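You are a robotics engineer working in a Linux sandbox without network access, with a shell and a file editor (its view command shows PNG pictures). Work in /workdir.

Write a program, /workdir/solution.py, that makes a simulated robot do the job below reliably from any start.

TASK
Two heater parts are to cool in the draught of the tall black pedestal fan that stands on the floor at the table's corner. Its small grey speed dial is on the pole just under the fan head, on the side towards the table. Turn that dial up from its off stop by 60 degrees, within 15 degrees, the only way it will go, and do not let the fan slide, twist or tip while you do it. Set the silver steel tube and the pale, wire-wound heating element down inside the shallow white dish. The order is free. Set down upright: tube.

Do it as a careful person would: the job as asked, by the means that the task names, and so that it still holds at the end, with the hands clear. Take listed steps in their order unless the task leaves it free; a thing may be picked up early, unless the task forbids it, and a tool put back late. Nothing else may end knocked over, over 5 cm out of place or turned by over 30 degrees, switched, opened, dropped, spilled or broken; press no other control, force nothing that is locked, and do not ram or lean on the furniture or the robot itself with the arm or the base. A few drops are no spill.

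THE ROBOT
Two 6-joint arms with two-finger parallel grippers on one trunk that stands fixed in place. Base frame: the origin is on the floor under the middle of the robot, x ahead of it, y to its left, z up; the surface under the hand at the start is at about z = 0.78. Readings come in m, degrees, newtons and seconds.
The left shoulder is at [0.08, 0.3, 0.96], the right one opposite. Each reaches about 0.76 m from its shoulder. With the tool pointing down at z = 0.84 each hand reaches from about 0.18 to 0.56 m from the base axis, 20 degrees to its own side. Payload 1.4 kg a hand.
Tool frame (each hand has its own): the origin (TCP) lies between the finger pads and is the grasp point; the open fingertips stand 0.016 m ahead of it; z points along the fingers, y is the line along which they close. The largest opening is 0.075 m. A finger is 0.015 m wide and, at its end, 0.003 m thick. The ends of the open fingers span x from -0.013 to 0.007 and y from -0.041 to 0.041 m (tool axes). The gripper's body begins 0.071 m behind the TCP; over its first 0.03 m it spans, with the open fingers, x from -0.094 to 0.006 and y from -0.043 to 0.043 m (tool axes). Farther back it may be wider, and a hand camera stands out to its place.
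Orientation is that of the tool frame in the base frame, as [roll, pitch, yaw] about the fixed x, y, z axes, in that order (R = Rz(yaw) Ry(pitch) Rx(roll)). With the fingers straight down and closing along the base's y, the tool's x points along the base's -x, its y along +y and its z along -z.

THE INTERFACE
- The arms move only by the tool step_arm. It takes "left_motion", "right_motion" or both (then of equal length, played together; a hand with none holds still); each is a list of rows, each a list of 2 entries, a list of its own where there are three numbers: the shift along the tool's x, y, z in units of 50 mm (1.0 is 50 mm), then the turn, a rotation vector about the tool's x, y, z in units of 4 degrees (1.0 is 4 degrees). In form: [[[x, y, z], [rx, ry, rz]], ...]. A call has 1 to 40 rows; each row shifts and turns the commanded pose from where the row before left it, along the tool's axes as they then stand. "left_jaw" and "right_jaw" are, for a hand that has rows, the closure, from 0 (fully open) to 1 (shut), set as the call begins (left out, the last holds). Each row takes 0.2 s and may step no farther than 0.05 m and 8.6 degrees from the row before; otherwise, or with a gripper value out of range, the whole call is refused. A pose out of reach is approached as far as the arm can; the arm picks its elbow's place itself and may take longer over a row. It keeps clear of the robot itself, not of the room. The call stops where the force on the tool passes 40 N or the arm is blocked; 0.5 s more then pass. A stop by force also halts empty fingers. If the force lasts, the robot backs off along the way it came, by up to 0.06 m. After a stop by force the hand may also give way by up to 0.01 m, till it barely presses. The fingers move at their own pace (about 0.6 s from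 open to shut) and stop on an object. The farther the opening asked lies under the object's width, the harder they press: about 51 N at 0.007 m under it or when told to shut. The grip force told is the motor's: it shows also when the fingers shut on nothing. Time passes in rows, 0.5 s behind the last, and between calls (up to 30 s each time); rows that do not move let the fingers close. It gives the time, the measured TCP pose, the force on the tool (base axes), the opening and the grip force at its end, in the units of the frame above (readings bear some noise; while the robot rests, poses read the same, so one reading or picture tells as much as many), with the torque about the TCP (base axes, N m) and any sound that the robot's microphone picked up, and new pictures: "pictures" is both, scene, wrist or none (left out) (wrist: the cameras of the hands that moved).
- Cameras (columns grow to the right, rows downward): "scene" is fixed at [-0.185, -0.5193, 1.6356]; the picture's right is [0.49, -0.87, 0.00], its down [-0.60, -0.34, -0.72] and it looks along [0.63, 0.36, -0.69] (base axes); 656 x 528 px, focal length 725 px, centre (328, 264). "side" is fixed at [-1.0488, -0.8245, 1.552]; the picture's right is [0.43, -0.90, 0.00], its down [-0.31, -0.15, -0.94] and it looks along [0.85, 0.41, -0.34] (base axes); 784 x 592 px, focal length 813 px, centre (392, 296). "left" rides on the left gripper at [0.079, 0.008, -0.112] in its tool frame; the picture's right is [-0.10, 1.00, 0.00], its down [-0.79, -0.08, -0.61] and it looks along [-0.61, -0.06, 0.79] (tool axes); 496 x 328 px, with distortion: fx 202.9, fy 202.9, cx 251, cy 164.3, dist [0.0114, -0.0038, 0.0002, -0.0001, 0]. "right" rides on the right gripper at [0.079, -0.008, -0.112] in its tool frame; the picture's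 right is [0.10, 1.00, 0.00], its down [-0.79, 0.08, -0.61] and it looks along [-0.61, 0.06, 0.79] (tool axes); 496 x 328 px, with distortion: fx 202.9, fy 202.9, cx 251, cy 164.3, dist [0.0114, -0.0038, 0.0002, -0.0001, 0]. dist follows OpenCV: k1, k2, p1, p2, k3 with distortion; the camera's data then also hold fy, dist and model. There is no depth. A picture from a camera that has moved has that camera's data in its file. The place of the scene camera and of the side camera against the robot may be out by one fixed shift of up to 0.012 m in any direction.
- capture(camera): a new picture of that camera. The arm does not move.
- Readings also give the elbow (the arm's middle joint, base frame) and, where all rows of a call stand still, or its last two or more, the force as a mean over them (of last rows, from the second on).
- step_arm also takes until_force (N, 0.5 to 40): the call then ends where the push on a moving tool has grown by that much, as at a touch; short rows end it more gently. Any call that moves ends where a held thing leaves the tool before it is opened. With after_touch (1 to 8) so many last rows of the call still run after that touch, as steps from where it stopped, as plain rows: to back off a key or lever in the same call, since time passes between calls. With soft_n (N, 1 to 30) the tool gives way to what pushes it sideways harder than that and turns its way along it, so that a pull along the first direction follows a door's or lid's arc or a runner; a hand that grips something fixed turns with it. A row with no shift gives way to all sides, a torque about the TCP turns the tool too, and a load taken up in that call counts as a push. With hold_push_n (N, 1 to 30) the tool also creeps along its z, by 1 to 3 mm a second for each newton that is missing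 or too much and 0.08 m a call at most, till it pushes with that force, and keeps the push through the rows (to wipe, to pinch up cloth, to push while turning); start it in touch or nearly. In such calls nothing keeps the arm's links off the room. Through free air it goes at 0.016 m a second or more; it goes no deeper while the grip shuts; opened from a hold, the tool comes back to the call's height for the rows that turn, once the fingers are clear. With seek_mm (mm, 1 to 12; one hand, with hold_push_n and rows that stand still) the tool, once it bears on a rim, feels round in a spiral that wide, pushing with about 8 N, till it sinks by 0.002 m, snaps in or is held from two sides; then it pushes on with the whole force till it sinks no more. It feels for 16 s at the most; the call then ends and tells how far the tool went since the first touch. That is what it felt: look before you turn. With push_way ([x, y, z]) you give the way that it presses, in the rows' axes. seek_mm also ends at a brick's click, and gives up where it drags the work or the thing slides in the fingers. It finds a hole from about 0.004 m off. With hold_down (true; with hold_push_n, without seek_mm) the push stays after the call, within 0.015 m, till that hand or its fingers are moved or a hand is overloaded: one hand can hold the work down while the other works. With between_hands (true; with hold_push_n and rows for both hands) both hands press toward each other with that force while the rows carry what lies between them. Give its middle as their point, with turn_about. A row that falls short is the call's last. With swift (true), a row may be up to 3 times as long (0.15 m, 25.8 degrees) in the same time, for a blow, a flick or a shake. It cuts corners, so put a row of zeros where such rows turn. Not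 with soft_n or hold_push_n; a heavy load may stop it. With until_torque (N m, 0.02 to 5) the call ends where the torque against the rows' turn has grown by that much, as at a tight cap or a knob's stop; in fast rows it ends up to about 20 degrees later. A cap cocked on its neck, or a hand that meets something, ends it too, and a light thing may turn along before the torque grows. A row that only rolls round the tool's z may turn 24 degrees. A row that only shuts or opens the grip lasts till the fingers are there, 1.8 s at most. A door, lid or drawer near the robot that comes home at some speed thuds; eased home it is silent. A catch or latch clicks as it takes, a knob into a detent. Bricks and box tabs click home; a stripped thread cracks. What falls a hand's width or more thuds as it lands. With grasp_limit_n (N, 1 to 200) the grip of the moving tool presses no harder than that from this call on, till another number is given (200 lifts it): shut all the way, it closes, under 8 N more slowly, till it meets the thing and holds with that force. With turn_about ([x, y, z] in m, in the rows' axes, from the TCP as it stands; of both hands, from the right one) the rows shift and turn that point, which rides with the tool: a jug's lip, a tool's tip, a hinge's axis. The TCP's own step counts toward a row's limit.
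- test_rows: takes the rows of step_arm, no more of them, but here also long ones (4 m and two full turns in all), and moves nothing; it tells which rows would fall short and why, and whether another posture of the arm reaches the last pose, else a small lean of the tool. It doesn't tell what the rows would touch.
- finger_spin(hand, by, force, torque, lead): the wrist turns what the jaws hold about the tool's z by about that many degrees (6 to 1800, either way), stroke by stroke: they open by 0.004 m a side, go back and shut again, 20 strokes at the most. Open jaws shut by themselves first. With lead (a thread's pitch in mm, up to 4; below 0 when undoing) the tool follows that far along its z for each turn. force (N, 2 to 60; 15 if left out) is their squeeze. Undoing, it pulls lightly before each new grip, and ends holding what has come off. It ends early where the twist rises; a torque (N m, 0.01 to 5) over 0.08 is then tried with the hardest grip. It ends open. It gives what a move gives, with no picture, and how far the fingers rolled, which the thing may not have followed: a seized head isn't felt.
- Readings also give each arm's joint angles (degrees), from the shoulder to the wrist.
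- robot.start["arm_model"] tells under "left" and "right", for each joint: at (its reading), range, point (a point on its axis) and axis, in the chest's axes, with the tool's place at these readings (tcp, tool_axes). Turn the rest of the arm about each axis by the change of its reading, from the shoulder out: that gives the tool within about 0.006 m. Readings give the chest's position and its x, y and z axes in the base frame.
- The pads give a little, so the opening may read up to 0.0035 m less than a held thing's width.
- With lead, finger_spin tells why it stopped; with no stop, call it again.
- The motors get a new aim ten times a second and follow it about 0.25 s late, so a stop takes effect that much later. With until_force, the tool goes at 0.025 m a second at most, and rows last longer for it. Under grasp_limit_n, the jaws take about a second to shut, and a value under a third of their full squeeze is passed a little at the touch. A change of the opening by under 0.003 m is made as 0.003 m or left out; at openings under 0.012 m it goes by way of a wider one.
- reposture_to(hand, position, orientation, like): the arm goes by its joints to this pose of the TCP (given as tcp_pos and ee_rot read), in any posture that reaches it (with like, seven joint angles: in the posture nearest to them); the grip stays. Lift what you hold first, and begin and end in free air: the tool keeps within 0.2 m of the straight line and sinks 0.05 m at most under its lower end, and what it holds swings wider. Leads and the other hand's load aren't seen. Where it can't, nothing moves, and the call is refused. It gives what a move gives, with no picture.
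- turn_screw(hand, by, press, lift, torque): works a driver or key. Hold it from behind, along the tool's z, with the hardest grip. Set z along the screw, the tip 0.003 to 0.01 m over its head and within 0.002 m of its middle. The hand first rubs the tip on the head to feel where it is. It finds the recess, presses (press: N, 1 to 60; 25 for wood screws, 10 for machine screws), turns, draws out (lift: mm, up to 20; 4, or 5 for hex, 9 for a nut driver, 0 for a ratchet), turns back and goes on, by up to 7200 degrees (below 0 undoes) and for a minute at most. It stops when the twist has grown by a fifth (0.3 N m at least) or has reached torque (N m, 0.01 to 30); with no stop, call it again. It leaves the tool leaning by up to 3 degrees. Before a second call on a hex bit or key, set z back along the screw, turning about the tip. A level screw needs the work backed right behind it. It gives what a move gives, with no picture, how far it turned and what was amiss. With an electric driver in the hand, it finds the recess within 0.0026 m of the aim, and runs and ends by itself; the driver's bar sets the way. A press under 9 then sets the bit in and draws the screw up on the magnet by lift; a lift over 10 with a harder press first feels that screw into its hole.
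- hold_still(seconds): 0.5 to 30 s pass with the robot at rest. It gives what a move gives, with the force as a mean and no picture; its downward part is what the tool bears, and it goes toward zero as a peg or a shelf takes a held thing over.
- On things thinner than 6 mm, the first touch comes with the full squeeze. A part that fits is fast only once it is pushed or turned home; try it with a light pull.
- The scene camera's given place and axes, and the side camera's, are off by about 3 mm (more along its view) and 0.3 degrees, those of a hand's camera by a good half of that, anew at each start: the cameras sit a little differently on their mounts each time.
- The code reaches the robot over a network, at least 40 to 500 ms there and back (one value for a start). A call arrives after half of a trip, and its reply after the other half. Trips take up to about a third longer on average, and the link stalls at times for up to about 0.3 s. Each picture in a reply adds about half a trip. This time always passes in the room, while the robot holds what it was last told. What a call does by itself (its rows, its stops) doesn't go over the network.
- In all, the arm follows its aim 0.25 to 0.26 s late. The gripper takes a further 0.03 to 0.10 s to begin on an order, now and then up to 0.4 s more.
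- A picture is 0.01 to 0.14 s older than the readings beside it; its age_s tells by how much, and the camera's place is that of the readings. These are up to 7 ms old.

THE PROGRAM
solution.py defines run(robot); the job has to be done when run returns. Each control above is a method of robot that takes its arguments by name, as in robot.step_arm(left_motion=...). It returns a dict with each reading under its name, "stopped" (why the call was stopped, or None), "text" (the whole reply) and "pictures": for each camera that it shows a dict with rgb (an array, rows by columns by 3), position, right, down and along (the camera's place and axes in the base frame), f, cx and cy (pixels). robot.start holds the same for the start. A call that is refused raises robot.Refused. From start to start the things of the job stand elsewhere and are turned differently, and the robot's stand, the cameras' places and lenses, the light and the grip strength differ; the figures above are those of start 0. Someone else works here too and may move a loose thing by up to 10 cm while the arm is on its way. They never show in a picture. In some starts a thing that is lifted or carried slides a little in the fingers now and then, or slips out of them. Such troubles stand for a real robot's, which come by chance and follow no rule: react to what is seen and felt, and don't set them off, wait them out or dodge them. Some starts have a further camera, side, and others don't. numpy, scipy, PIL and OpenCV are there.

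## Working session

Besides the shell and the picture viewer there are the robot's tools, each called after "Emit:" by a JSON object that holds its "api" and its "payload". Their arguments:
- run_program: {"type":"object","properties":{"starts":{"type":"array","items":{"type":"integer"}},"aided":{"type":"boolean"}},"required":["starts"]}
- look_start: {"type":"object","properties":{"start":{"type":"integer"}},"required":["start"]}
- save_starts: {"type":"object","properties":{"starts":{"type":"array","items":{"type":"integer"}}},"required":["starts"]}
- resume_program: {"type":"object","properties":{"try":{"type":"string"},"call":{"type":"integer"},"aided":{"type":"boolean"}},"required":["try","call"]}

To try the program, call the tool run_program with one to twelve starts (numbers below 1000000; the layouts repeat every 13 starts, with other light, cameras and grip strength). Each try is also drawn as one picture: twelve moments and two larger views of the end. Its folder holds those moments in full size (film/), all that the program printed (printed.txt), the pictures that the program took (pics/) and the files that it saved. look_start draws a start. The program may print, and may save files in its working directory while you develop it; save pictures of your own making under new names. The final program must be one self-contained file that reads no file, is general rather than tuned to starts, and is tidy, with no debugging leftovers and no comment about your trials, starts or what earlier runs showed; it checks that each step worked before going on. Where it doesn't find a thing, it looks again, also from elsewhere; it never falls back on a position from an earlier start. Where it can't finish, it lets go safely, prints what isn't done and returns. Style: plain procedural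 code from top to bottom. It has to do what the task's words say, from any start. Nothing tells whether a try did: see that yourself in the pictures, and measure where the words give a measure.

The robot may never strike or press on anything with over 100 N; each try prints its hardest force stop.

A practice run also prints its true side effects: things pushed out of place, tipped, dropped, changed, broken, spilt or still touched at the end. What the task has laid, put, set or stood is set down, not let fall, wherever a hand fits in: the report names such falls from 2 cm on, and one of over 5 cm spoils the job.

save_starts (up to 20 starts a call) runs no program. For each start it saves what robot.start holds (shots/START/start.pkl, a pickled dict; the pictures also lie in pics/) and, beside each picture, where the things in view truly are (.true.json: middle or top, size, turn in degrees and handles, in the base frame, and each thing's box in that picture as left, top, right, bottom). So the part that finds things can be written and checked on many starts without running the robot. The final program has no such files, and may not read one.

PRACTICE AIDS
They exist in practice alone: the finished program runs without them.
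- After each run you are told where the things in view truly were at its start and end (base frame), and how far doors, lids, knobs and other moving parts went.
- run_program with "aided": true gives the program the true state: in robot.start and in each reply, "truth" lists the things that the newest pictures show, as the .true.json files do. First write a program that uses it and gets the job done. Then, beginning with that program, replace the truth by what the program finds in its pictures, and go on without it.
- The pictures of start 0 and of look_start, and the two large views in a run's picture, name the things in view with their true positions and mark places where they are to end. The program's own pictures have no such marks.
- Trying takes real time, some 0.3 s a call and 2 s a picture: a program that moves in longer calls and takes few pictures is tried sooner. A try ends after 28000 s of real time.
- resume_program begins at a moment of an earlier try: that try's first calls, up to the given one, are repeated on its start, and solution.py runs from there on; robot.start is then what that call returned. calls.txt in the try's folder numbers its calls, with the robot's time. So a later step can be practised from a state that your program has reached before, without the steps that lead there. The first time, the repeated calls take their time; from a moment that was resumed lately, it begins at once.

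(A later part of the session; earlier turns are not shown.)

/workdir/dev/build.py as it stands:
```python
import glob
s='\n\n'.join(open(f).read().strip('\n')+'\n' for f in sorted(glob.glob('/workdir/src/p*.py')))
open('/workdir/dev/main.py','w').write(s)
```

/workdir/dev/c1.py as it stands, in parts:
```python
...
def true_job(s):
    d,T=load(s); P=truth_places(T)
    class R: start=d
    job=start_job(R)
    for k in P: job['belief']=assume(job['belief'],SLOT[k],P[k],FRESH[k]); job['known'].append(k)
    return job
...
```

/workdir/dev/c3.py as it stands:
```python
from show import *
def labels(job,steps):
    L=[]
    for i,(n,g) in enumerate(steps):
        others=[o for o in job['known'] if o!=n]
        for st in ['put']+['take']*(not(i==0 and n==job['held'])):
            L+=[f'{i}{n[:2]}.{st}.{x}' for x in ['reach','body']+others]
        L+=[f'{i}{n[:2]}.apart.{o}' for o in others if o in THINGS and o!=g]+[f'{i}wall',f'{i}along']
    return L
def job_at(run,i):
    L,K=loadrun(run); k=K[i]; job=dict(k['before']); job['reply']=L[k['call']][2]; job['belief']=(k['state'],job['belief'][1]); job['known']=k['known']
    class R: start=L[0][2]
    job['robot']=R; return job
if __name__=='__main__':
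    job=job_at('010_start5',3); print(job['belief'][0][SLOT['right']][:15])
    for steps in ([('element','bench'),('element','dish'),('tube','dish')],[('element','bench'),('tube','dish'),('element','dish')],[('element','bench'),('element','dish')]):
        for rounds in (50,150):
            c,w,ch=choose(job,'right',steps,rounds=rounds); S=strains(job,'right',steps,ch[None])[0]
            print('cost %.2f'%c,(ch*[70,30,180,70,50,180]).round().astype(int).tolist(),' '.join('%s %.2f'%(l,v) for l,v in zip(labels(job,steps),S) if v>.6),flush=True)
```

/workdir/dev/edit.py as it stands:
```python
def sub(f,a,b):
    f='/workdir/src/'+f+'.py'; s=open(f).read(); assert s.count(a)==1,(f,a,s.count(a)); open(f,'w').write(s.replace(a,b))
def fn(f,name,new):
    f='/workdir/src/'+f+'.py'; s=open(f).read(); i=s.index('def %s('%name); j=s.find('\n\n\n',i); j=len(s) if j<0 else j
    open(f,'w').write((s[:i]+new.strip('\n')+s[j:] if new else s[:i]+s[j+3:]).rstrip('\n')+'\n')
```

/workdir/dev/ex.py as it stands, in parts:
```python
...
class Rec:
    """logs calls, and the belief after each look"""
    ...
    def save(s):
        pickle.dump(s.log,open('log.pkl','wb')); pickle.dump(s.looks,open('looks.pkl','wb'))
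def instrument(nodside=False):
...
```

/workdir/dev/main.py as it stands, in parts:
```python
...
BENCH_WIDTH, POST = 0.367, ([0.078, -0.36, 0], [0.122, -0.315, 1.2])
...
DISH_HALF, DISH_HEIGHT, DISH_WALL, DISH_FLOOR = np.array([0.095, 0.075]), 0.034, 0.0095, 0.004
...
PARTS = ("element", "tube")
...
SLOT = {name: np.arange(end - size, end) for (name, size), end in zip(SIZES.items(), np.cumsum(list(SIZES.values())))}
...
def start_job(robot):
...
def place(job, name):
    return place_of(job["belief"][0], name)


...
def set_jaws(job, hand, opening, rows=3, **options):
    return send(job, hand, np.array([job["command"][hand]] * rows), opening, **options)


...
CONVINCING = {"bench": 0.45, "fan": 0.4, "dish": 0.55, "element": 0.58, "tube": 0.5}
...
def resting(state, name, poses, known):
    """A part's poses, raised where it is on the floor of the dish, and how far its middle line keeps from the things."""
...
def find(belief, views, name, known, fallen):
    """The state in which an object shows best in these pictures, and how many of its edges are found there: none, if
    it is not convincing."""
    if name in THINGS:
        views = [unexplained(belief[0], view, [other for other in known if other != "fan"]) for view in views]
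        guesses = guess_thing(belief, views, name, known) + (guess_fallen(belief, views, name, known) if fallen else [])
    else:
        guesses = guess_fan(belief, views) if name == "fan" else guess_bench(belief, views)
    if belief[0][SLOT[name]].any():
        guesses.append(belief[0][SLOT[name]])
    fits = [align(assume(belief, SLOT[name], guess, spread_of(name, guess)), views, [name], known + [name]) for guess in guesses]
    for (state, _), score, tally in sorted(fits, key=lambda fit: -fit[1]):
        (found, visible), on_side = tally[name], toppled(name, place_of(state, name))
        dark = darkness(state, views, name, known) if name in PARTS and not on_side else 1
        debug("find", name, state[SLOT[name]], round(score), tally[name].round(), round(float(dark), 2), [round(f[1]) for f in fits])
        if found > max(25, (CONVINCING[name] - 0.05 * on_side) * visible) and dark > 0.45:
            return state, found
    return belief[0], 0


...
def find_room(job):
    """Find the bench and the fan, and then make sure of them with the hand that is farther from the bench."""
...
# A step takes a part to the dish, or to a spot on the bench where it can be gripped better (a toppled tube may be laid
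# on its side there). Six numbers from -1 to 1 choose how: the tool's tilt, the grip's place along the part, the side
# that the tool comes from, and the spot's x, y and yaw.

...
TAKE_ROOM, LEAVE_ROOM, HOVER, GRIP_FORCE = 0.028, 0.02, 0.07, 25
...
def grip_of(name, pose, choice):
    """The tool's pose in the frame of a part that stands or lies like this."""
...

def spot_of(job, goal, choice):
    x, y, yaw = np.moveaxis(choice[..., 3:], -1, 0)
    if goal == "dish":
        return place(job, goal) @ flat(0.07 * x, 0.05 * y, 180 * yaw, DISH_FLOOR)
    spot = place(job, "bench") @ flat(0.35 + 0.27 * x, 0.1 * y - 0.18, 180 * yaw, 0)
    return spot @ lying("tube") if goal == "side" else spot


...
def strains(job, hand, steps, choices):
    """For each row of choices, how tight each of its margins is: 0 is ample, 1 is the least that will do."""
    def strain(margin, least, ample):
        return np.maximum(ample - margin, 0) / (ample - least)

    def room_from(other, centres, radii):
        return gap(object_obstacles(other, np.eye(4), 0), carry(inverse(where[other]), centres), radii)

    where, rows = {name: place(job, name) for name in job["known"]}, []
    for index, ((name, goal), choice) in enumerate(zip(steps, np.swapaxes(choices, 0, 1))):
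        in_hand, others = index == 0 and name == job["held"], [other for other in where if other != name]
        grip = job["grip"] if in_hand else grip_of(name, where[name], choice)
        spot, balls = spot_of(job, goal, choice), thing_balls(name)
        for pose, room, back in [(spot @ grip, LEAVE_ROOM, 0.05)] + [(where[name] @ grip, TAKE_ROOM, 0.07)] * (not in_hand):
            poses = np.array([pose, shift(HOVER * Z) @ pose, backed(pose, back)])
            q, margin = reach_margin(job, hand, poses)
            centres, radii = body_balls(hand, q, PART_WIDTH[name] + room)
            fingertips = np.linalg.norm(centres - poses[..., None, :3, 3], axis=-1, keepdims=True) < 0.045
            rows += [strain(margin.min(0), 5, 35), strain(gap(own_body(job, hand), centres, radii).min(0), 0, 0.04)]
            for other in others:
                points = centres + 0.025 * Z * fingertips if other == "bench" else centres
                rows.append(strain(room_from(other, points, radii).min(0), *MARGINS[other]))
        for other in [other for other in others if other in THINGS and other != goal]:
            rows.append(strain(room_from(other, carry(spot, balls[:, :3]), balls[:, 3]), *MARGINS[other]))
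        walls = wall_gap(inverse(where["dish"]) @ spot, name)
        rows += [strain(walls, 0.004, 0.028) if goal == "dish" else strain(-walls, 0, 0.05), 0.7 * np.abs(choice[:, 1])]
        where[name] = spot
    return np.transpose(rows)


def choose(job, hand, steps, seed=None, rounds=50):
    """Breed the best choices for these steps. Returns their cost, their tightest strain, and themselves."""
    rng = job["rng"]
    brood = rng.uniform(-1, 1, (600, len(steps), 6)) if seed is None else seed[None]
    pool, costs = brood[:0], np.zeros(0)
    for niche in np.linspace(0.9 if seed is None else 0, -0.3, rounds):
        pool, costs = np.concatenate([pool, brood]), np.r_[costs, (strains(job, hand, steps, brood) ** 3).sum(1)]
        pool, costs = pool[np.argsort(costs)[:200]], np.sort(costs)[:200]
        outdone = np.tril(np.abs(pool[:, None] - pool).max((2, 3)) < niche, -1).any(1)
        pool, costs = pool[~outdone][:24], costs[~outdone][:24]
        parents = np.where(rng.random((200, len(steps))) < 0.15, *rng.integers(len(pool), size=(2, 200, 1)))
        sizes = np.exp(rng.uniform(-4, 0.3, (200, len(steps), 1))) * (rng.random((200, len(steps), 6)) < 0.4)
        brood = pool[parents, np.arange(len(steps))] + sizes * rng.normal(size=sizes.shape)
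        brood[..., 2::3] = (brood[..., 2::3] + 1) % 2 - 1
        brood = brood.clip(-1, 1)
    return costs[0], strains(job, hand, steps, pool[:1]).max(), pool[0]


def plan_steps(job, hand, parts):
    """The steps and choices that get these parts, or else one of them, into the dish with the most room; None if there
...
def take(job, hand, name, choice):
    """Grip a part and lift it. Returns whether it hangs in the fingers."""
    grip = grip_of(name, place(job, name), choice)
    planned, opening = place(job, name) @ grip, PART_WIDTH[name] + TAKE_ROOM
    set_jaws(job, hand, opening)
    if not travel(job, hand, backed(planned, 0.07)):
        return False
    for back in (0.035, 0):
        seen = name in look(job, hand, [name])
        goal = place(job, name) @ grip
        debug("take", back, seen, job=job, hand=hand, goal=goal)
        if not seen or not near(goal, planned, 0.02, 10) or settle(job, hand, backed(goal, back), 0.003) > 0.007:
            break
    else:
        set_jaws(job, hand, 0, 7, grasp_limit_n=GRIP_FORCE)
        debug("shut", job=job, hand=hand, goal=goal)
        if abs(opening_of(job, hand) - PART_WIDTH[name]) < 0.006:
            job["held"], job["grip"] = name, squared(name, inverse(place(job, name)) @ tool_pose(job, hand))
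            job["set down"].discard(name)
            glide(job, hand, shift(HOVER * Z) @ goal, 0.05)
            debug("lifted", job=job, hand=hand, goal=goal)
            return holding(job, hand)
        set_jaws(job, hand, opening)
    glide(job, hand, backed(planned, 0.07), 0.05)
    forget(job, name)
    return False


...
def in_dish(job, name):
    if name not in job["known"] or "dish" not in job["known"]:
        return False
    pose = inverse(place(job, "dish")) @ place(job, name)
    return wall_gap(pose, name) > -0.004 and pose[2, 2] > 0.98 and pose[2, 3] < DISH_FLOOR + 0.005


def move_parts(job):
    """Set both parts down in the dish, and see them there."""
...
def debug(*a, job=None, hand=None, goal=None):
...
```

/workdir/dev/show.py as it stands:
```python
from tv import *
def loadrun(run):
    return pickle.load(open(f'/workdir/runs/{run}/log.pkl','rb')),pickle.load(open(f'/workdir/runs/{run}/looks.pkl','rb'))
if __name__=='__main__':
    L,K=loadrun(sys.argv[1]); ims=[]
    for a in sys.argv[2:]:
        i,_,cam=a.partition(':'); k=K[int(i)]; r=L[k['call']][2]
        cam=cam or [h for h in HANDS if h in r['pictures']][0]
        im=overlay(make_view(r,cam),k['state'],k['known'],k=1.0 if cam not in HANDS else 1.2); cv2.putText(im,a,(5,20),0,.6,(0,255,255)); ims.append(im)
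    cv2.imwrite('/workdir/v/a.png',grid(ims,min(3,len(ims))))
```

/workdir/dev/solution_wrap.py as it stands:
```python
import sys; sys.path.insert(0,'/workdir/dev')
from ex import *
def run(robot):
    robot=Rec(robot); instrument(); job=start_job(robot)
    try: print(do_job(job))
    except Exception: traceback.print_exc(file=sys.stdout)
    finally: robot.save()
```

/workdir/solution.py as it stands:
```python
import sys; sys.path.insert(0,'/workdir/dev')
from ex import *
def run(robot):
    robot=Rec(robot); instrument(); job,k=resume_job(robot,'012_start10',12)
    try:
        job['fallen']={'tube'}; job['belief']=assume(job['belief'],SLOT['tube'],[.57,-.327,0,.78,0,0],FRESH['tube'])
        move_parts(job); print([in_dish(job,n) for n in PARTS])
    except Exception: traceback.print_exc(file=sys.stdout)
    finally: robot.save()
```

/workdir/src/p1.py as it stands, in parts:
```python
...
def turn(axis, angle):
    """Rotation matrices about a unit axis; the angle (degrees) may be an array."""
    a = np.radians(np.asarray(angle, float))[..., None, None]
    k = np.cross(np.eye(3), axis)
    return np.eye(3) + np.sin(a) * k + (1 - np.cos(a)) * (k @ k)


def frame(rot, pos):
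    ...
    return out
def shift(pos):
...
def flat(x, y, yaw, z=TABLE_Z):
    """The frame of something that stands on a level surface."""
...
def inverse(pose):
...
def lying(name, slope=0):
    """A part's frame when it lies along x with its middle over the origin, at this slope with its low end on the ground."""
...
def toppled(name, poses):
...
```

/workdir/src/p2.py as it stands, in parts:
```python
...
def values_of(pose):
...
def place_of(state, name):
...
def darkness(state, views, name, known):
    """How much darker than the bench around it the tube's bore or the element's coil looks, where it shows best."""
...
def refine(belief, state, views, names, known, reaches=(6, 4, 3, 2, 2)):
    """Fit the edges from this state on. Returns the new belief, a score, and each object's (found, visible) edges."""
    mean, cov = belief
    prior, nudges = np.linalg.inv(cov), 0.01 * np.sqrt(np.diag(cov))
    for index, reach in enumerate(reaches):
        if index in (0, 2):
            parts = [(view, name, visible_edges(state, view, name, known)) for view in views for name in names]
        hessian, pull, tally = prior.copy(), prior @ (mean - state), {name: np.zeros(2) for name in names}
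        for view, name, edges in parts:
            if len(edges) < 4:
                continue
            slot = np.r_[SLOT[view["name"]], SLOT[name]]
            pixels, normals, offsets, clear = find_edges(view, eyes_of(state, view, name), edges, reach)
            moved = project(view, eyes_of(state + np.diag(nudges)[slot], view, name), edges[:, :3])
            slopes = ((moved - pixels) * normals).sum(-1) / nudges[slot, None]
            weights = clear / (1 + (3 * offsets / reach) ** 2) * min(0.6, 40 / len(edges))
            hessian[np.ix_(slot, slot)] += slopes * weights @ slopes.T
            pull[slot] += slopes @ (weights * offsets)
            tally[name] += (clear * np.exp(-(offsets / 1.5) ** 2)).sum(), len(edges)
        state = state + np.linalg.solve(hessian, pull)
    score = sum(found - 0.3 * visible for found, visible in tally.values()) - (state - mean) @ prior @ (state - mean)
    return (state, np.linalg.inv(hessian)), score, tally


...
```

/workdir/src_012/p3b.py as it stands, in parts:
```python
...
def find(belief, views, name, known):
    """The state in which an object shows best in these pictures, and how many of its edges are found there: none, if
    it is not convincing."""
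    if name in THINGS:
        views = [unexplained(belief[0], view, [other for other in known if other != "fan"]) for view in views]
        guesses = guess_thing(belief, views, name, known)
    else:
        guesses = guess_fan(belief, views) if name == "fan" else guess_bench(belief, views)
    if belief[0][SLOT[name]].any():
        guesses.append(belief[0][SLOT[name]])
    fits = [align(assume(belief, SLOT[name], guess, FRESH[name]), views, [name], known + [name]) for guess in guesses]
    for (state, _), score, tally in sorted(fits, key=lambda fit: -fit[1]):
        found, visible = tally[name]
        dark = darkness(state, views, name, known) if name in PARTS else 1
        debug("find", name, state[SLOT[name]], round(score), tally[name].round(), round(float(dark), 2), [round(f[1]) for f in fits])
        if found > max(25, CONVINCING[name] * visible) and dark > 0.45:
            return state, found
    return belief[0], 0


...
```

```bash
cd /workdir/dev; cat c1.py; cat > e4.py <<'E'
from edit import *
fn('p5','grip_of','''def grip_of(name, pose, choice):
    """The tool's pose in the frame of a part that stands or lies like this."""
    tilt, along, side = 70 * choice[..., 0], choice[..., 1:2], 180 * choice[..., 2]
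    if name == "element":
        return frame(turn(Z, 180 * np.round(side / 180)) @ turn(Y, 180 - tilt), 0.03 * along * X + 0.022 * Z)
    if toppled(name, pose):
        way = np.where(side < 0, -1, 1)
        return frame(turn(Z, -90 * way) @ turn(Y, 180 - way * (90 + tilt)), (0.052 + 0.035 * along) * Z + 0.004 * Y)
    return frame(turn(Z, side) @ turn(Y, 180 - tilt), (0.064 + 0.018 * along) * Z)
''')
E
python e4.py; python build.py
cat > c4.py <<'E'
from c1 import *
from c3 import labels
main.debug=lambda *a,**k: None
seed=int(sys.argv[1]); rng=np.random.default_rng(seed)
for n in range(int(sys.argv[2])):
    s=(n*2+seed)%13
    job=true_job(s); st=job['belief'][0]; a=place(job,'tube')[:3,3].copy(); b=place(job,'dish')[:3,3]
    if rng.random()<.7: st[SLOT['element']]=values_of(place(job,'dish')@flat(*rng.uniform(-1,1,2)*[.02,.03],rng.uniform(-20,20),DISH_FLOOR)); parts=['tube']
    else: parts=list(PARTS)
    while True:
        c=a+(b-a)*rng.random()+rng.normal(size=3)*.05
        P=flat(c[0],c[1],rng.uniform(0,360))@lying('tube'); P,room=resting(st,'tube',P[None],['bench','dish','element'])
        inb=(inverse(place(job,'bench'))@P[0])[:2,3]
        if room[0]>0.02 and inb[0]>0.02 and -BENCH_WIDTH+.05<inb[1]<-0.02: break
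    st[SLOT['tube']]=values_of(P[0]); t=time.time(); r=plan_steps(job,'right',parts)
    out=''
    if r: S=strains(job,'right',r[0],r[1][None])[0]; out=' '.join('%s %.2f'%(l,v) for l,v in zip(labels(job,r[0]),S) if v>.9)
    print(s,'r %.2f'%np.linalg.norm(c[:2]-[.06,-.3]),'top dir %.0f'%(st[SLOT['tube']][2]-90),'z %.3f room %.3f'%(P[0,2,3],room[0]),'%.0fs'%(time.time()-t),r and ([x[:2]+'>'+y[:2] for x,y in r[0]],(r[1][:,:2]*[70,35]).round().astype(int).tolist()),out,flush=True)
E
(python c4.py 0 14 > /tmp/a0 & python c4.py 1 14 > /tmp/a1; wait); cat /tmp/a0 /tmp/a1
```

```text
from tv import *
def true_job(s):
    d,T=load(s); P=truth_places(T)
    class R: start=d
    job=start_job(R)
    for k in P: job['belief']=assume(job['belief'],SLOT[k],P[k],FRESH[k]); job['known'].append(k)
    return job
if __name__=='__main__':
  for s in map(int,sys.argv[1:]):
    job=true_job(s)
    for order in (PARTS,PARTS[::-1]):
        t=time.time(); c,w,ch=choose(job,'right',order)
        print(s,order[0][:2],'%.1fs cost %.2f worst %.2f'%(time.time()-t,c,w),(ch*[1,1000,1,1000,1000,1]).round().astype(int).tolist(),flush=True)
0 r 0.40 top dir -252 z 0.799 room 0.023 9s None 
2 r 0.35 top dir -73 z 0.799 room 0.050 2s (['tu>di'], [[-18, 28]]) 
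4 r 0.41 top dir 72 z 0.799 room 0.050 2s (['tu>di'], [[-25, 15]]) 
6 r 0.45 top dir -98 z 0.799 room 0.050 35s (['tu>si', 'el>di', 'tu>di'], [[12, -2], [33, 4], [-24, 20]]) 
8 r 0.41 top dir -166 z 0.799 room 0.023 6s (['el>di', 'tu>di'], [[23, -2], [-45, 23]]) 
10 r 0.52 top dir 24 z 0.803 room 0.021 7s None 
12 r 0.47 top dir 45 z 0.799 room 0.050 8s (['tu>si', 'tu>di'], [[14, 8], [-26, 15]]) 
1 r 0.48 top dir -64 z 0.799 room 0.050 8s (['tu>si', 'tu>di'], [[16, 2], [-24, 20]]) 
3 r 0.35 top dir -20 z 0.799 room 0.034 8s (['tu>si', 'tu>di'], [[16, -15], [-24, 18]]) 
5 r 0.41 top dir -249 z 0.799 room 0.050 2s (['tu>di'], [[-25, 17]]) 
7 r 0.47 top dir -152 z 0.799 room 0.050 8s (['tu>si', 'tu>di'], [[-27, -1], [-25, 17]]) 
9 r 0.43 top dir -180 z 0.799 room 0.032 2s (['tu>di'], [[-46, 23]]) 
11 r 0.41 top dir 32 z 0.799 room 0.028 37s (['el>di', 'tu>di'], [[37, 12], [-15, 30]]) 
0 r 0.26 top dir -184 z 0.799 room 0.050 8s (['tu>si', 'tu>di'], [[4, -5], [-24, 20]]) 
1 r 0.55 top dir -162 z 0.799 room 0.050 9s (['tu>si', 'tu>di'], [[-32, 3], [-22, 22]]) 
3 r 0.39 top dir -260 z 0.799 room 0.044 2s (['tu>di'], [[-49, 13]]) 
5 r 0.59 top dir 14 z 0.799 room 0.040 8s (['tu>si', 'tu>di'], [[33, 6], [-22, 22]]) 
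7 r 0.46 top dir -259 z 0.799 room 0.050 2s (['tu>di'], [[-25, 20]]) 
9 r 0.39 top dir -99 z 0.799 room 0.050 2s (['tu>di'], [[-14, 29]]) 
11 r 0.40 top dir -85 z 0.799 room 0.050 8s (['tu>si', 'tu>di'], [[17, -1], [-24, 18]]) 
0 r 0.35 top dir -98 z 0.799 room 0.044 2s (['tu>di'], [[-20, 21]]) 
2 r 0.44 top dir -254 z 0.799 room 0.025 2s (['tu>di'], [[-21, 29]]) 
4 r 0.41 top dir -172 z 0.799 room 0.050 34s (['tu>be', 'el>di', 'tu>di'], [[-40, 16], [46, -11], [57, -7]]) 
6 r 0.38 top dir -10 z 0.799 room 0.050 8s (['tu>si', 'tu>di'], [[5, 3], [-25, 17]]) 
8 r 0.44 top dir -86 z 0.799 room 0.029 8s None 
10 r 0.57 top dir -256 z 0.799 room 0.046 9s None 
12 r 0.57 top dir -117 z 0.799 room 0.050 37s (['tu>si', 'el>di', 'tu>di'], [[-43, -27], [49, 31], [-23, 21]]) 
1 r 0.54 top dir 48 z 0.799 room 0.050 8s (['tu>si', 'tu>di'], [[45, 5], [-20, 24]]) 
```

```bash
cd /workdir/dev; cat > c4.py <<'E'
from c1 import *
from c3 import labels
main.debug=lambda *a,**k: None
seed=int(sys.argv[1]); only=[int(x) for x in sys.argv[3:]]; rng=np.random.default_rng(seed)
for n in range(int(sys.argv[2])):
    s=(n*2+seed)%13
    job=true_job(s); st=job['belief'][0]; a=place(job,'tube')[:3,3].copy(); b=place(job,'dish')[:3,3]; job['fallen']={'tube'}
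    if rng.random()<.7: st[SLOT['element']]=values_of(place(job,'dish')@flat(*rng.uniform(-1,1,2)*[.02,.03],rng.uniform(-20,20),DISH_FLOOR)); parts=['tube']
    else: parts=list(PARTS)
    while True:
        c=a+(b-a)*rng.random()+rng.normal(size=3)*.05
        P=flat(c[0],c[1],rng.uniform(0,360))@lying('tube'); P,room=resting(st,'tube',P[None],['bench','dish','element'])
        inb=(inverse(place(job,'bench'))@P[0])[:2,3]
        if room[0]>0.02 and inb[0]>0.02 and -BENCH_WIDTH+.05<inb[1]<-0.02: break
    if only and n not in only: continue
    st[SLOT['tube']]=values_of(P[0]); t=time.time(); r=plan_steps(job,'right',parts)
    out=''; ok=r is not None
    if not ok: steps=[('tube','side'),('tube','dish')]; r=steps,choose(job,'right',steps)[2]
    S=strains(job,'right',r[0],r[1][None])[0]; out=' '.join('%s %.2f'%(l,v) for l,v in zip(labels(job,r[0]),S) if v>.9)
    print(n,s,ok,'r %.2f'%np.linalg.norm(c[:2]-[.06,-.3]),'top dir %.0f'%(st[SLOT['tube']][2]-90),'z %.3f room %.3f'%(P[0,2,3],room[0]),'%.0fs'%(time.time()-t),r and ([x[:2]+'>'+y[:2] for x,y in r[0]],(r[1][:,:2]*[70,35]).round().astype(int).tolist()),out,flush=True)
E
(python c4.py 0 14 0 5 > /tmp/a0 & python c4.py 1 14 10 11 > /tmp/a1; wait); cat /tmp/a0 /tmp/a1
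```

```text
0 0 False r 0.40 top dir -252 z 0.799 room 0.023 12s (['tu>si', 'tu>di'], [[-10, -35], [-25, 17]]) 0tu.take.dish 1.23
5 10 False r 0.52 top dir 24 z 0.803 room 0.021 12s (['tu>si', 'tu>di'], [[25, 35], [-25, 14]]) 0tu.take.dish 1.13
10 8 False r 0.44 top dir -86 z 0.799 room 0.029 12s (['tu>si', 'tu>di'], [[19, -30], [-24, 19]]) 0tu.take.dish 1.34
11 10 False r 0.57 top dir -256 z 0.799 room 0.046 13s (['tu>si', 'tu>di'], [[-25, -35], [-25, 20]]) 0tu.take.reach 2.50 0tu.take.fan 1.04 0tu.take.bench 0.99
```

```bash
cd /workdir/dev; cat > e5.py <<'E'
from edit import *
sub('p2','''            tally[name] += (clear * np.exp(-(offsets / 1.5) ** 2)).sum(), len(edges)
''','''            showing = 0.7 if toppled(name, place_of(state, name)) else 1
            tally[name] += (clear * np.exp(-(offsets / 1.5) ** 2)).sum(), showing * len(edges)
''')
sub('p3b','''        (found, visible), on_side = tally[name], toppled(name, place_of(state, name))
        dark = darkness(state, views, name, known) if name in PARTS and not on_side else 1
''','''        found, visible = tally[name]
        dark = darkness(state, views, name, known) if name in PARTS and not toppled(name, place_of(state, name)) else 1
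''')
sub('p3b','(CONVINCING[name] - 0.05 * on_side) * visible','CONVINCING[name] * visible')
sub('p5','''Six numbers from -1 to 1 choose how: the tool's tilt, the grip's place along the part, the side
# that the tool comes from, and the spot's x, y and yaw.''','''Seven numbers from -1 to 1 choose how: the tool's tilt, the grip's place along the part, the side
# that the tool comes from, the spot's x, y and yaw, and the sidestep.''')
sub('p5','''def spot_of(job, goal, choice):
    x, y, yaw = np.moveaxis(choice[..., 3:], -1, 0)''','''def sidestep(job, name, pose, choice):
    """A fallen part may lie against something: the open jaws then come down off its middle and draw it away."""
    most = 0.02 if toppled(name, pose) else 0.01 * (name == "element" and name in job["fallen"])
    return shift(most * choice[..., 6:] * Y)


def spot_of(job, goal, choice):
    x, y, yaw = np.moveaxis(choice[..., 3:6], -1, 0)''')
sub('p5','''        for pose, room, back in [(spot @ grip, LEAVE_ROOM, 0.05)] + [(where[name] @ grip, TAKE_ROOM, 0.07)] * (not in_hand):
''','''        start = where[name] @ grip @ sidestep(job, name, where[name], choice)
        for pose, room, back in [(spot @ grip, LEAVE_ROOM, 0.05)] + [(start, TAKE_ROOM, 0.07)] * (not in_hand):
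''')
sub('p5','''        rows += [strain(walls, 0.004, 0.028) if goal == "dish" else strain(-walls, 0, 0.05), 0.7 * np.abs(choice[:, 1])]
''','''        rows.append(strain(walls, 0.004, 0.028) if goal == "dish" else strain(-walls, 0, 0.05))
        rows += [0.7 * np.abs(choice[:, 1]), 0.8 * np.abs(choice[:, 6])]
''')
sub('p5','(600, len(steps), 6)','(600, len(steps), 7)')
sub('p5','(rng.random((200, len(steps), 6)) < 0.4)','(rng.random((200, len(steps), 7)) < 0.4)')
sub('p6','''    grip = grip_of(name, place(job, name), choice)
''','''    grip = grip_of(name, place(job, name), choice) @ sidestep(job, name, place(job, name), choice)
''')
E
python e5.py; python build.py; sed -i "s/\[f'{i}wall',f'{i}along'\]/[f'{i}wall',f'{i}along',f'{i}side']/" c3.py
(python c4.py 0 14 0 5 > /tmp/a0 & python c4.py 1 14 10 11 > /tmp/a1; wait); cat /tmp/a0 /tmp/a1
```

```text
0 0 True r 0.40 top dir -252 z 0.799 room 0.023 2s (['tu>di'], [[-47, 20]]) 
5 10 True r 0.52 top dir 24 z 0.803 room 0.021 8s (['tu>si', 'tu>di'], [[23, 22], [-25, 15]]) 
10 8 True r 0.44 top dir -86 z 0.799 room 0.029 8s (['tu>si', 'tu>di'], [[14, -17], [-24, 18]]) 
11 10 False r 0.57 top dir -256 z 0.799 room 0.046 12s (['tu>si', 'tu>di'], [[-42, -35], [-39, 19]]) 0tu.take.reach 1.92
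```

Emit:
{"api": "resume_program", "payload": {"try": "012_start10", "call": 39, "aided": true}}

```text
start 10: the program ran to its end; ended at 360 s after 79 calls; force stops 0; side effects: none; picture: runs/015_start10/film.png
truly, at the start (base frame, m): second line fan speed dial middle [0.623, 0.16, 0.955], turned to 0.0 degrees (shut 0.0, open 180.0); returned heating element middle [0.348, -0.253, 0.795], turned 82.0 degrees; counting dish top [0.553, -0.425, 0.784], turned 8.0 degrees; sample heater tube middle [0.517, -0.268, 0.827], turned -56.0 degrees; counting dish middle [0.553, -0.425, 0.797], turned 8.0 degrees
truly, at the end (base frame, m): second line fan speed dial middle [0.623, 0.16, 0.955], turned to 0.0 degrees (shut 0.0, open 180.0); returned heating element middle [0.539, -0.427, 0.799], turned -38.0 degrees; counting dish top [0.553, -0.425, 0.784], turned 8.0 degrees; sample heater tube middle [0.6, -0.395, 0.831], turned -85.0 degrees; counting dish middle [0.553, -0.425, 0.797], turned 8.0 degrees
truly, parts that move: second line fan speed dial turns from 0 (shut) to 180 (open) degrees: 0 at the start, 0 to 0 on the way, 0 at the end; second line fan rotor turns from 0 (shut) to 360 (open) degrees: -0 at the start, -0 to -0 on the way, -0 at the end; second line fan head turns from -12 (shut) to 16 (open) degrees: 0.1 at the start, 0.1 to 0.1 on the way, 0.1 at the end
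[np.True_, np.True_]
```

```bash
cd /workdir
cut -c1-200 runs/015_start10/debug.txt | grep -v "^down\|^find" | head -90
```

```text
tally {'bench': [107.0, 111.0], 'fan': [163.0, 198.0], 'dish': [115.0, 128.0], 'element': [68.0, 83.0]}
tally {'bench': [107.0, 111.0], 'fan': [163.0, 199.0], 'dish': [115.0, 128.0], 'element': [67.0, 82.0], 'tube': [38.0, 48.0]}
LOOK 0 call 3 t 146.4 seen ['be', 'fa', 'di', 'el', 'tu']  di [0, 0, 0] el [0, 0, 0] tu [-1, -1, 1]
tally {'bench': [94.0, 99.0], 'fan': [157.0, 187.0], 'dish': [134.0, 158.0], 'element': [49.0, 70.0], 'tube': [76.0, 83.0]}
LOOK 1 call 5 t 155.7 seen ['be', 'fa', 'di', 'el', 'tu']  di [0, -1, 0] el [0, 0, 0] tu [0, -1, 1]
tally {'bench': [123.0, 129.0], 'fan': [50.0, 74.0], 'dish': [31.0, 45.0], 'element': [0.0, 0.0]}
tally {'bench': [121.0, 127.0], 'fan': [49.0, 73.0], 'dish': [31.0, 45.0], 'element': [0.0, 0.0], 'tube': [130.0, 172.0]}
LOOK 2 call 15 t 175.3 seen ['be', 'fa', 'di', 'tu']  di [-1, -1, 0] el [0, 0, 0] tu [-1, -1, 1]
grooves [[0.52, 0.02], [0.0, 0.0], [0.42, 0.02], [0.38, 0.0]]
plan [('tube', 'dish')] 49.79 3.15 [[0.4, 1.0, 0.85, 0.99, -1.0, 0.71, 0.71]]
plan [('tube', 'bench'), ('tube', 'dish')] 25.41 2.56 [[0.19, -1.0, 0.3, -1.0, 0.97, 0.08, 1.0], [-0.61, 0.16, 0.5, 0.69, 0.56, 0.03, -0.29]]
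plan [('tube', 'side'), ('tube', 'dish')] 0.54 0.49 [[0.5, 0.63, 0.37, -1.0, 0.23, 0.38, 0.34], [-0.35, 0.55, 0.91, 0.66, 0.52, 0.12, -0.06]]
tally {'bench': [36.0, 37.0], 'fan': [11.0, 18.0], 'dish': [17.0, 31.0], 'element': [0.0, 0.0], 'tube': [35.0, 40.0]}
LOOK 3 call 18 t 206.2 seen ['be', 'di', 'tu']  di [0, -1, 0] el [0, 0, 0] tu [-2, -1, 1]
take 0.035 True t 206.2 None F [-7.0, 0.4, -0.9] w 0.0633 0.1  off [-22.4  -5.6  69.5] 0.4
tally {'bench': [35.0, 36.0], 'fan': [7.0, 14.0], 'dish': [14.0, 26.0], 'element': [0.0, 0.0], 'tube': [43.0, 44.0]}
LOOK 4 call 22 t 212.6 seen ['be', 'di', 'tu']  di [0, -2, 0] el [0, 0, 0] tu [-1, -1, 1]
take 0 True t 212.6 None F [-0.2, -0.4, -1.2] w 0.0633 0.0  off [-8.6 -2.6 36. ] 0.4
shut t 218.3 None F [-1.2, -0.2, 1.4] w 0.0388 24.7  off [ 0.3 -0.5  0.7] 0.2
lifted t 221.1 None F [-5.2, -0.6, -2.8] w 0.0388 24.9  off [-1.6 -0.1 66.2] 0.7
tally {'bench': [69.0, 79.0], 'fan': [165.0, 201.0], 'dish': [52.0, 70.0], 'element': [3.0, 4.0]}
LOOK 5 call 26 t 222.0 seen ['be', 'fa', 'di']  di [0, -1, 0] el [0, 0, 0] tu [-1, 0, 2]
spot 0.48634361095140144 [[0.73, 0.05, 0.87, -0.89, 0.4, 0.4, 0.2], [-0.35, 0.51, 0.91, 0.68, 0.53, 0.21, -0.09]]
put 0 t 222.0 None F [1.3, -1.2, -3.3] w 0.0388 24.6  off [287.4  44.2  65. ] 62.1
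tally {'bench': [105.0, 107.0], 'fan': [163.0, 197.0], 'dish': [117.0, 141.0], 'element': [67.0, 85.0]}
LOOK 6 call 28 t 228.9 seen ['be', 'fa', 'di', 'el']  di [0, -1, 0] el [-1, 1, 0] tu [1, 1, 2]
put 1 t 228.9 None F [3.3, -0.9, -1.2] w 0.0381 21.2  off [ 3.6 -1.5 70.4] 1.0
tally {'bench': [97.0, 103.0], 'fan': [157.0, 187.0], 'dish': [116.0, 135.0], 'element': [63.0, 70.0]}
LOOK 7 call 37 t 242.8 seen ['be', 'fa', 'di', 'el']  di [0, -1, 0] el [-1, 1, 0] tu [1, 0, 1]
open t 246.2 None F [0.3, 0.7, 0.5] w 0.0549 0.0 
tally {'bench': [77.0, 81.0], 'fan': [158.0, 187.0], 'dish': [133.0, 158.0], 'element': [63.0, 83.0], 'tube': [39.0, 42.0]}
LOOK 8 call 42 t 255.5 seen ['be', 'fa', 'di', 'el', 'tu']  di [-1, 0, 0] el [-1, 1, 0] tu [4, -2, 1]
tally {'bench': [82.0, 100.0], 'fan': [16.0, 30.0], 'dish': [123.0, 168.0], 'element': [78.0, 121.0]}
tally {'bench': [80.0, 99.0], 'fan': [15.0, 29.0], 'dish': [118.0, 168.0], 'element': [76.0, 118.0], 'tube': [102.0, 173.0]}
LOOK 9 call 53 t 286.4 seen ['be', 'fa', 'di', 'el', 'tu']  di [-1, 0, 0] el [-2, 1, 1] tu [1, -1, 1]
grooves [[0.62, 0.0], [0.0, 0.0], [0.46, 0.01], [0.23, 0.0]]
plan [('tube', 'dish')] 0.31 0.48 [[-0.34, 0.54, 0.62, 0.66, 0.52, 0.2, 0.06]]
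tally {'bench': [24.0, 24.0], 'fan': [0.0, 0.0], 'dish': [39.0, 45.0], 'element': [34.0, 47.0], 'tube': [31.0, 41.0]}
LOOK 10 call 56 t 306.2 seen ['be', 'di', 'el', 'tu']  di [-1, 0, 0] el [-1, 1, 1] tu [1, 0, 1]
take 0.035 True t 306.2 None F [4.1, -0.5, -0.9] w 0.063 0.1  off [ 2.6 13.5 65.6] 0.6
tally {'bench': [21.0, 21.0], 'fan': [0.0, 0.0], 'dish': [30.0, 38.0], 'element': [14.0, 26.0], 'tube': [27.0, 42.0]}
LOOK 11 call 59 t 311.1 seen ['be', 'di', 'el', 'tu']  di [0, -1, 0] el [-1, 1, 1] tu [1, 0, 1]
take 0 True t 311.1 None F [1.8, 0.5, -0.1] w 0.063 0.0  off [ 0.2  7.5 33.6] 0.9
shut t 316.8 None F [-0.7, 0.4, 0.5] w 0.0381 23.0  off [ 0.1 -1.5  1.1] 0.3
lifted t 319.3 None F [-0.3, -0.9, -2.9] w 0.0381 22.7  off [-0.4  0.9 68.9] 0.6
tally {'bench': [81.0, 85.0], 'fan': [157.0, 187.0], 'dish': [161.0, 174.0], 'element': [93.0, 120.0]}
LOOK 12 call 63 t 320.1 seen ['be', 'fa', 'di', 'el']  di [-1, 0, 0] el [-1, 1, 1] tu [1, 1, 1]
spot 0.34527828391639326 [[-0.21, 0.04, 0.59, 0.66, 0.52, 0.28, 0.02]]
put 0 t 320.1 None F [0.4, 0.0, -1.9] w 0.0381 23.0  off [-226.    62.5   18.5] 128.1
tally {'bench': [80.0, 84.0], 'fan': [157.0, 187.0], 'dish': [78.0, 95.0], 'element': [0.0, 0.0]}
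LOOK 13 call 66 t 330.5 seen ['be', 'fa', 'di']  di [-1, -1, 0] el [-1, 1, 1] tu [0, -2, 1]
put 1 t 330.5 None F [4.5, 0.2, -1.7] w 0.0381 23.1  off [-5.9  4.1 66.2] 1.5
tally {'bench': [79.0, 82.0], 'fan': [157.0, 187.0], 'dish': [93.0, 148.0], 'element': [43.0, 69.0]}
LOOK 14 call 75 t 344.1 seen ['be', 'fa', 'di', 'el']  di [-1, -1, 0] el [-1, 1, 1] tu [-1, 1, 0]
open t 348.6 None F [-0.7, 0.2, 0.5] w 0.0553 0.1 
tally {'bench': [71.0, 76.0], 'fan': [158.0, 187.0], 'dish': [120.0, 142.0], 'element': [40.0, 60.0], 'tube': [24.0, 58.0]}
LOOK 15 call 80 t 359.3 seen ['be', 'fa', 'di', 'el', 'tu']  di [-1, -1, 0] el [-1, -1, 1] tu [-1, 0, 0]
```

View /workdir/runs/015_start10/film.png

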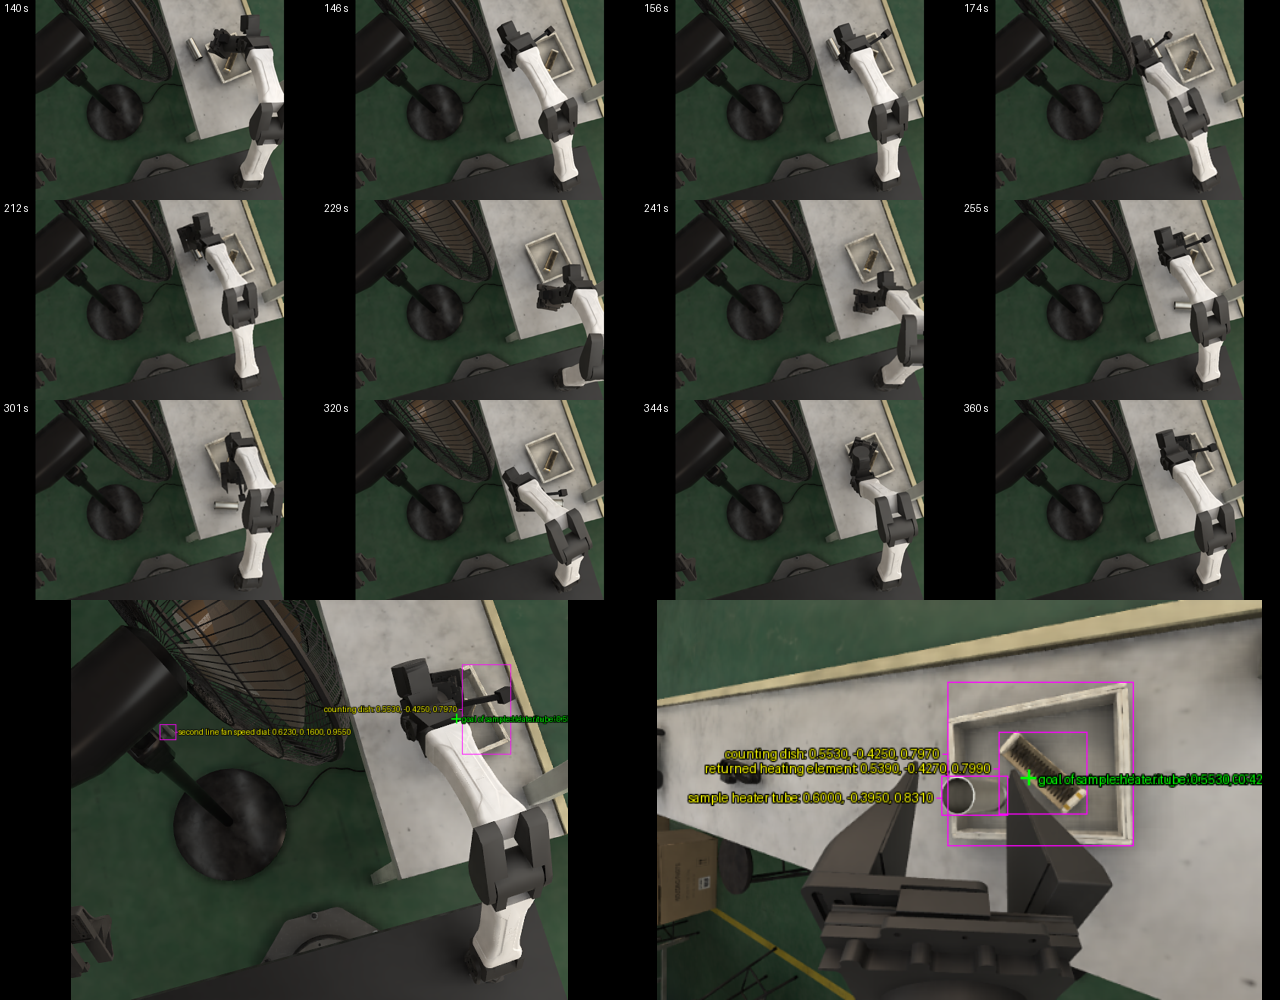

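```bash
cd /workdir; cat >> dev/ex.py <<'E'
def inject_drop(job,share_tube=0.7):
    """rehearsal only: open the jaws once in the middle of a carry"""
    rng=np.random.default_rng(int(job['reply']['pictures']['right']['rgb'].sum())%100000)
    todo={'name':'tube' if rng.random()<share_tube else 'element','f':rng.uniform(.15,1.1)}
    follow0=main.follow
    def follow(job,hand,poses,speed=0.1,**o):
        if job['held']==todo['name'] and job['held'] and len(poses)>=30:
            todo['name']=None; i=int(min(todo['f'],1)*len(poses)); debug('INJECT',job['held'],todo['f'])
            follow0(job,hand,poses[:max(i-3,1)],speed)
            follow0(job,hand,poses[max(i-3,1):i+4],speed,opening=0.058); set_jaws(job,hand,0,4); return 'dropped'
        return follow0(job,hand,poses,speed,**o)
    main.follow=follow
E
cat > dev/solution_drop.py <<'E'
import sys; sys.path.insert(0,'/workdir/dev')
from ex import *
def run(robot):
    robot=Rec(robot); instrument(); job=start_job(robot); inject_drop(job)
    try: find_room(job); move_parts(job); print([bool(in_dish(job,n)) for n in PARTS])
    except Exception: traceback.print_exc(file=sys.stdout)
    finally: robot.save()
E
cp dev/solution_drop.py solution.py
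```

```text
(no output)
```

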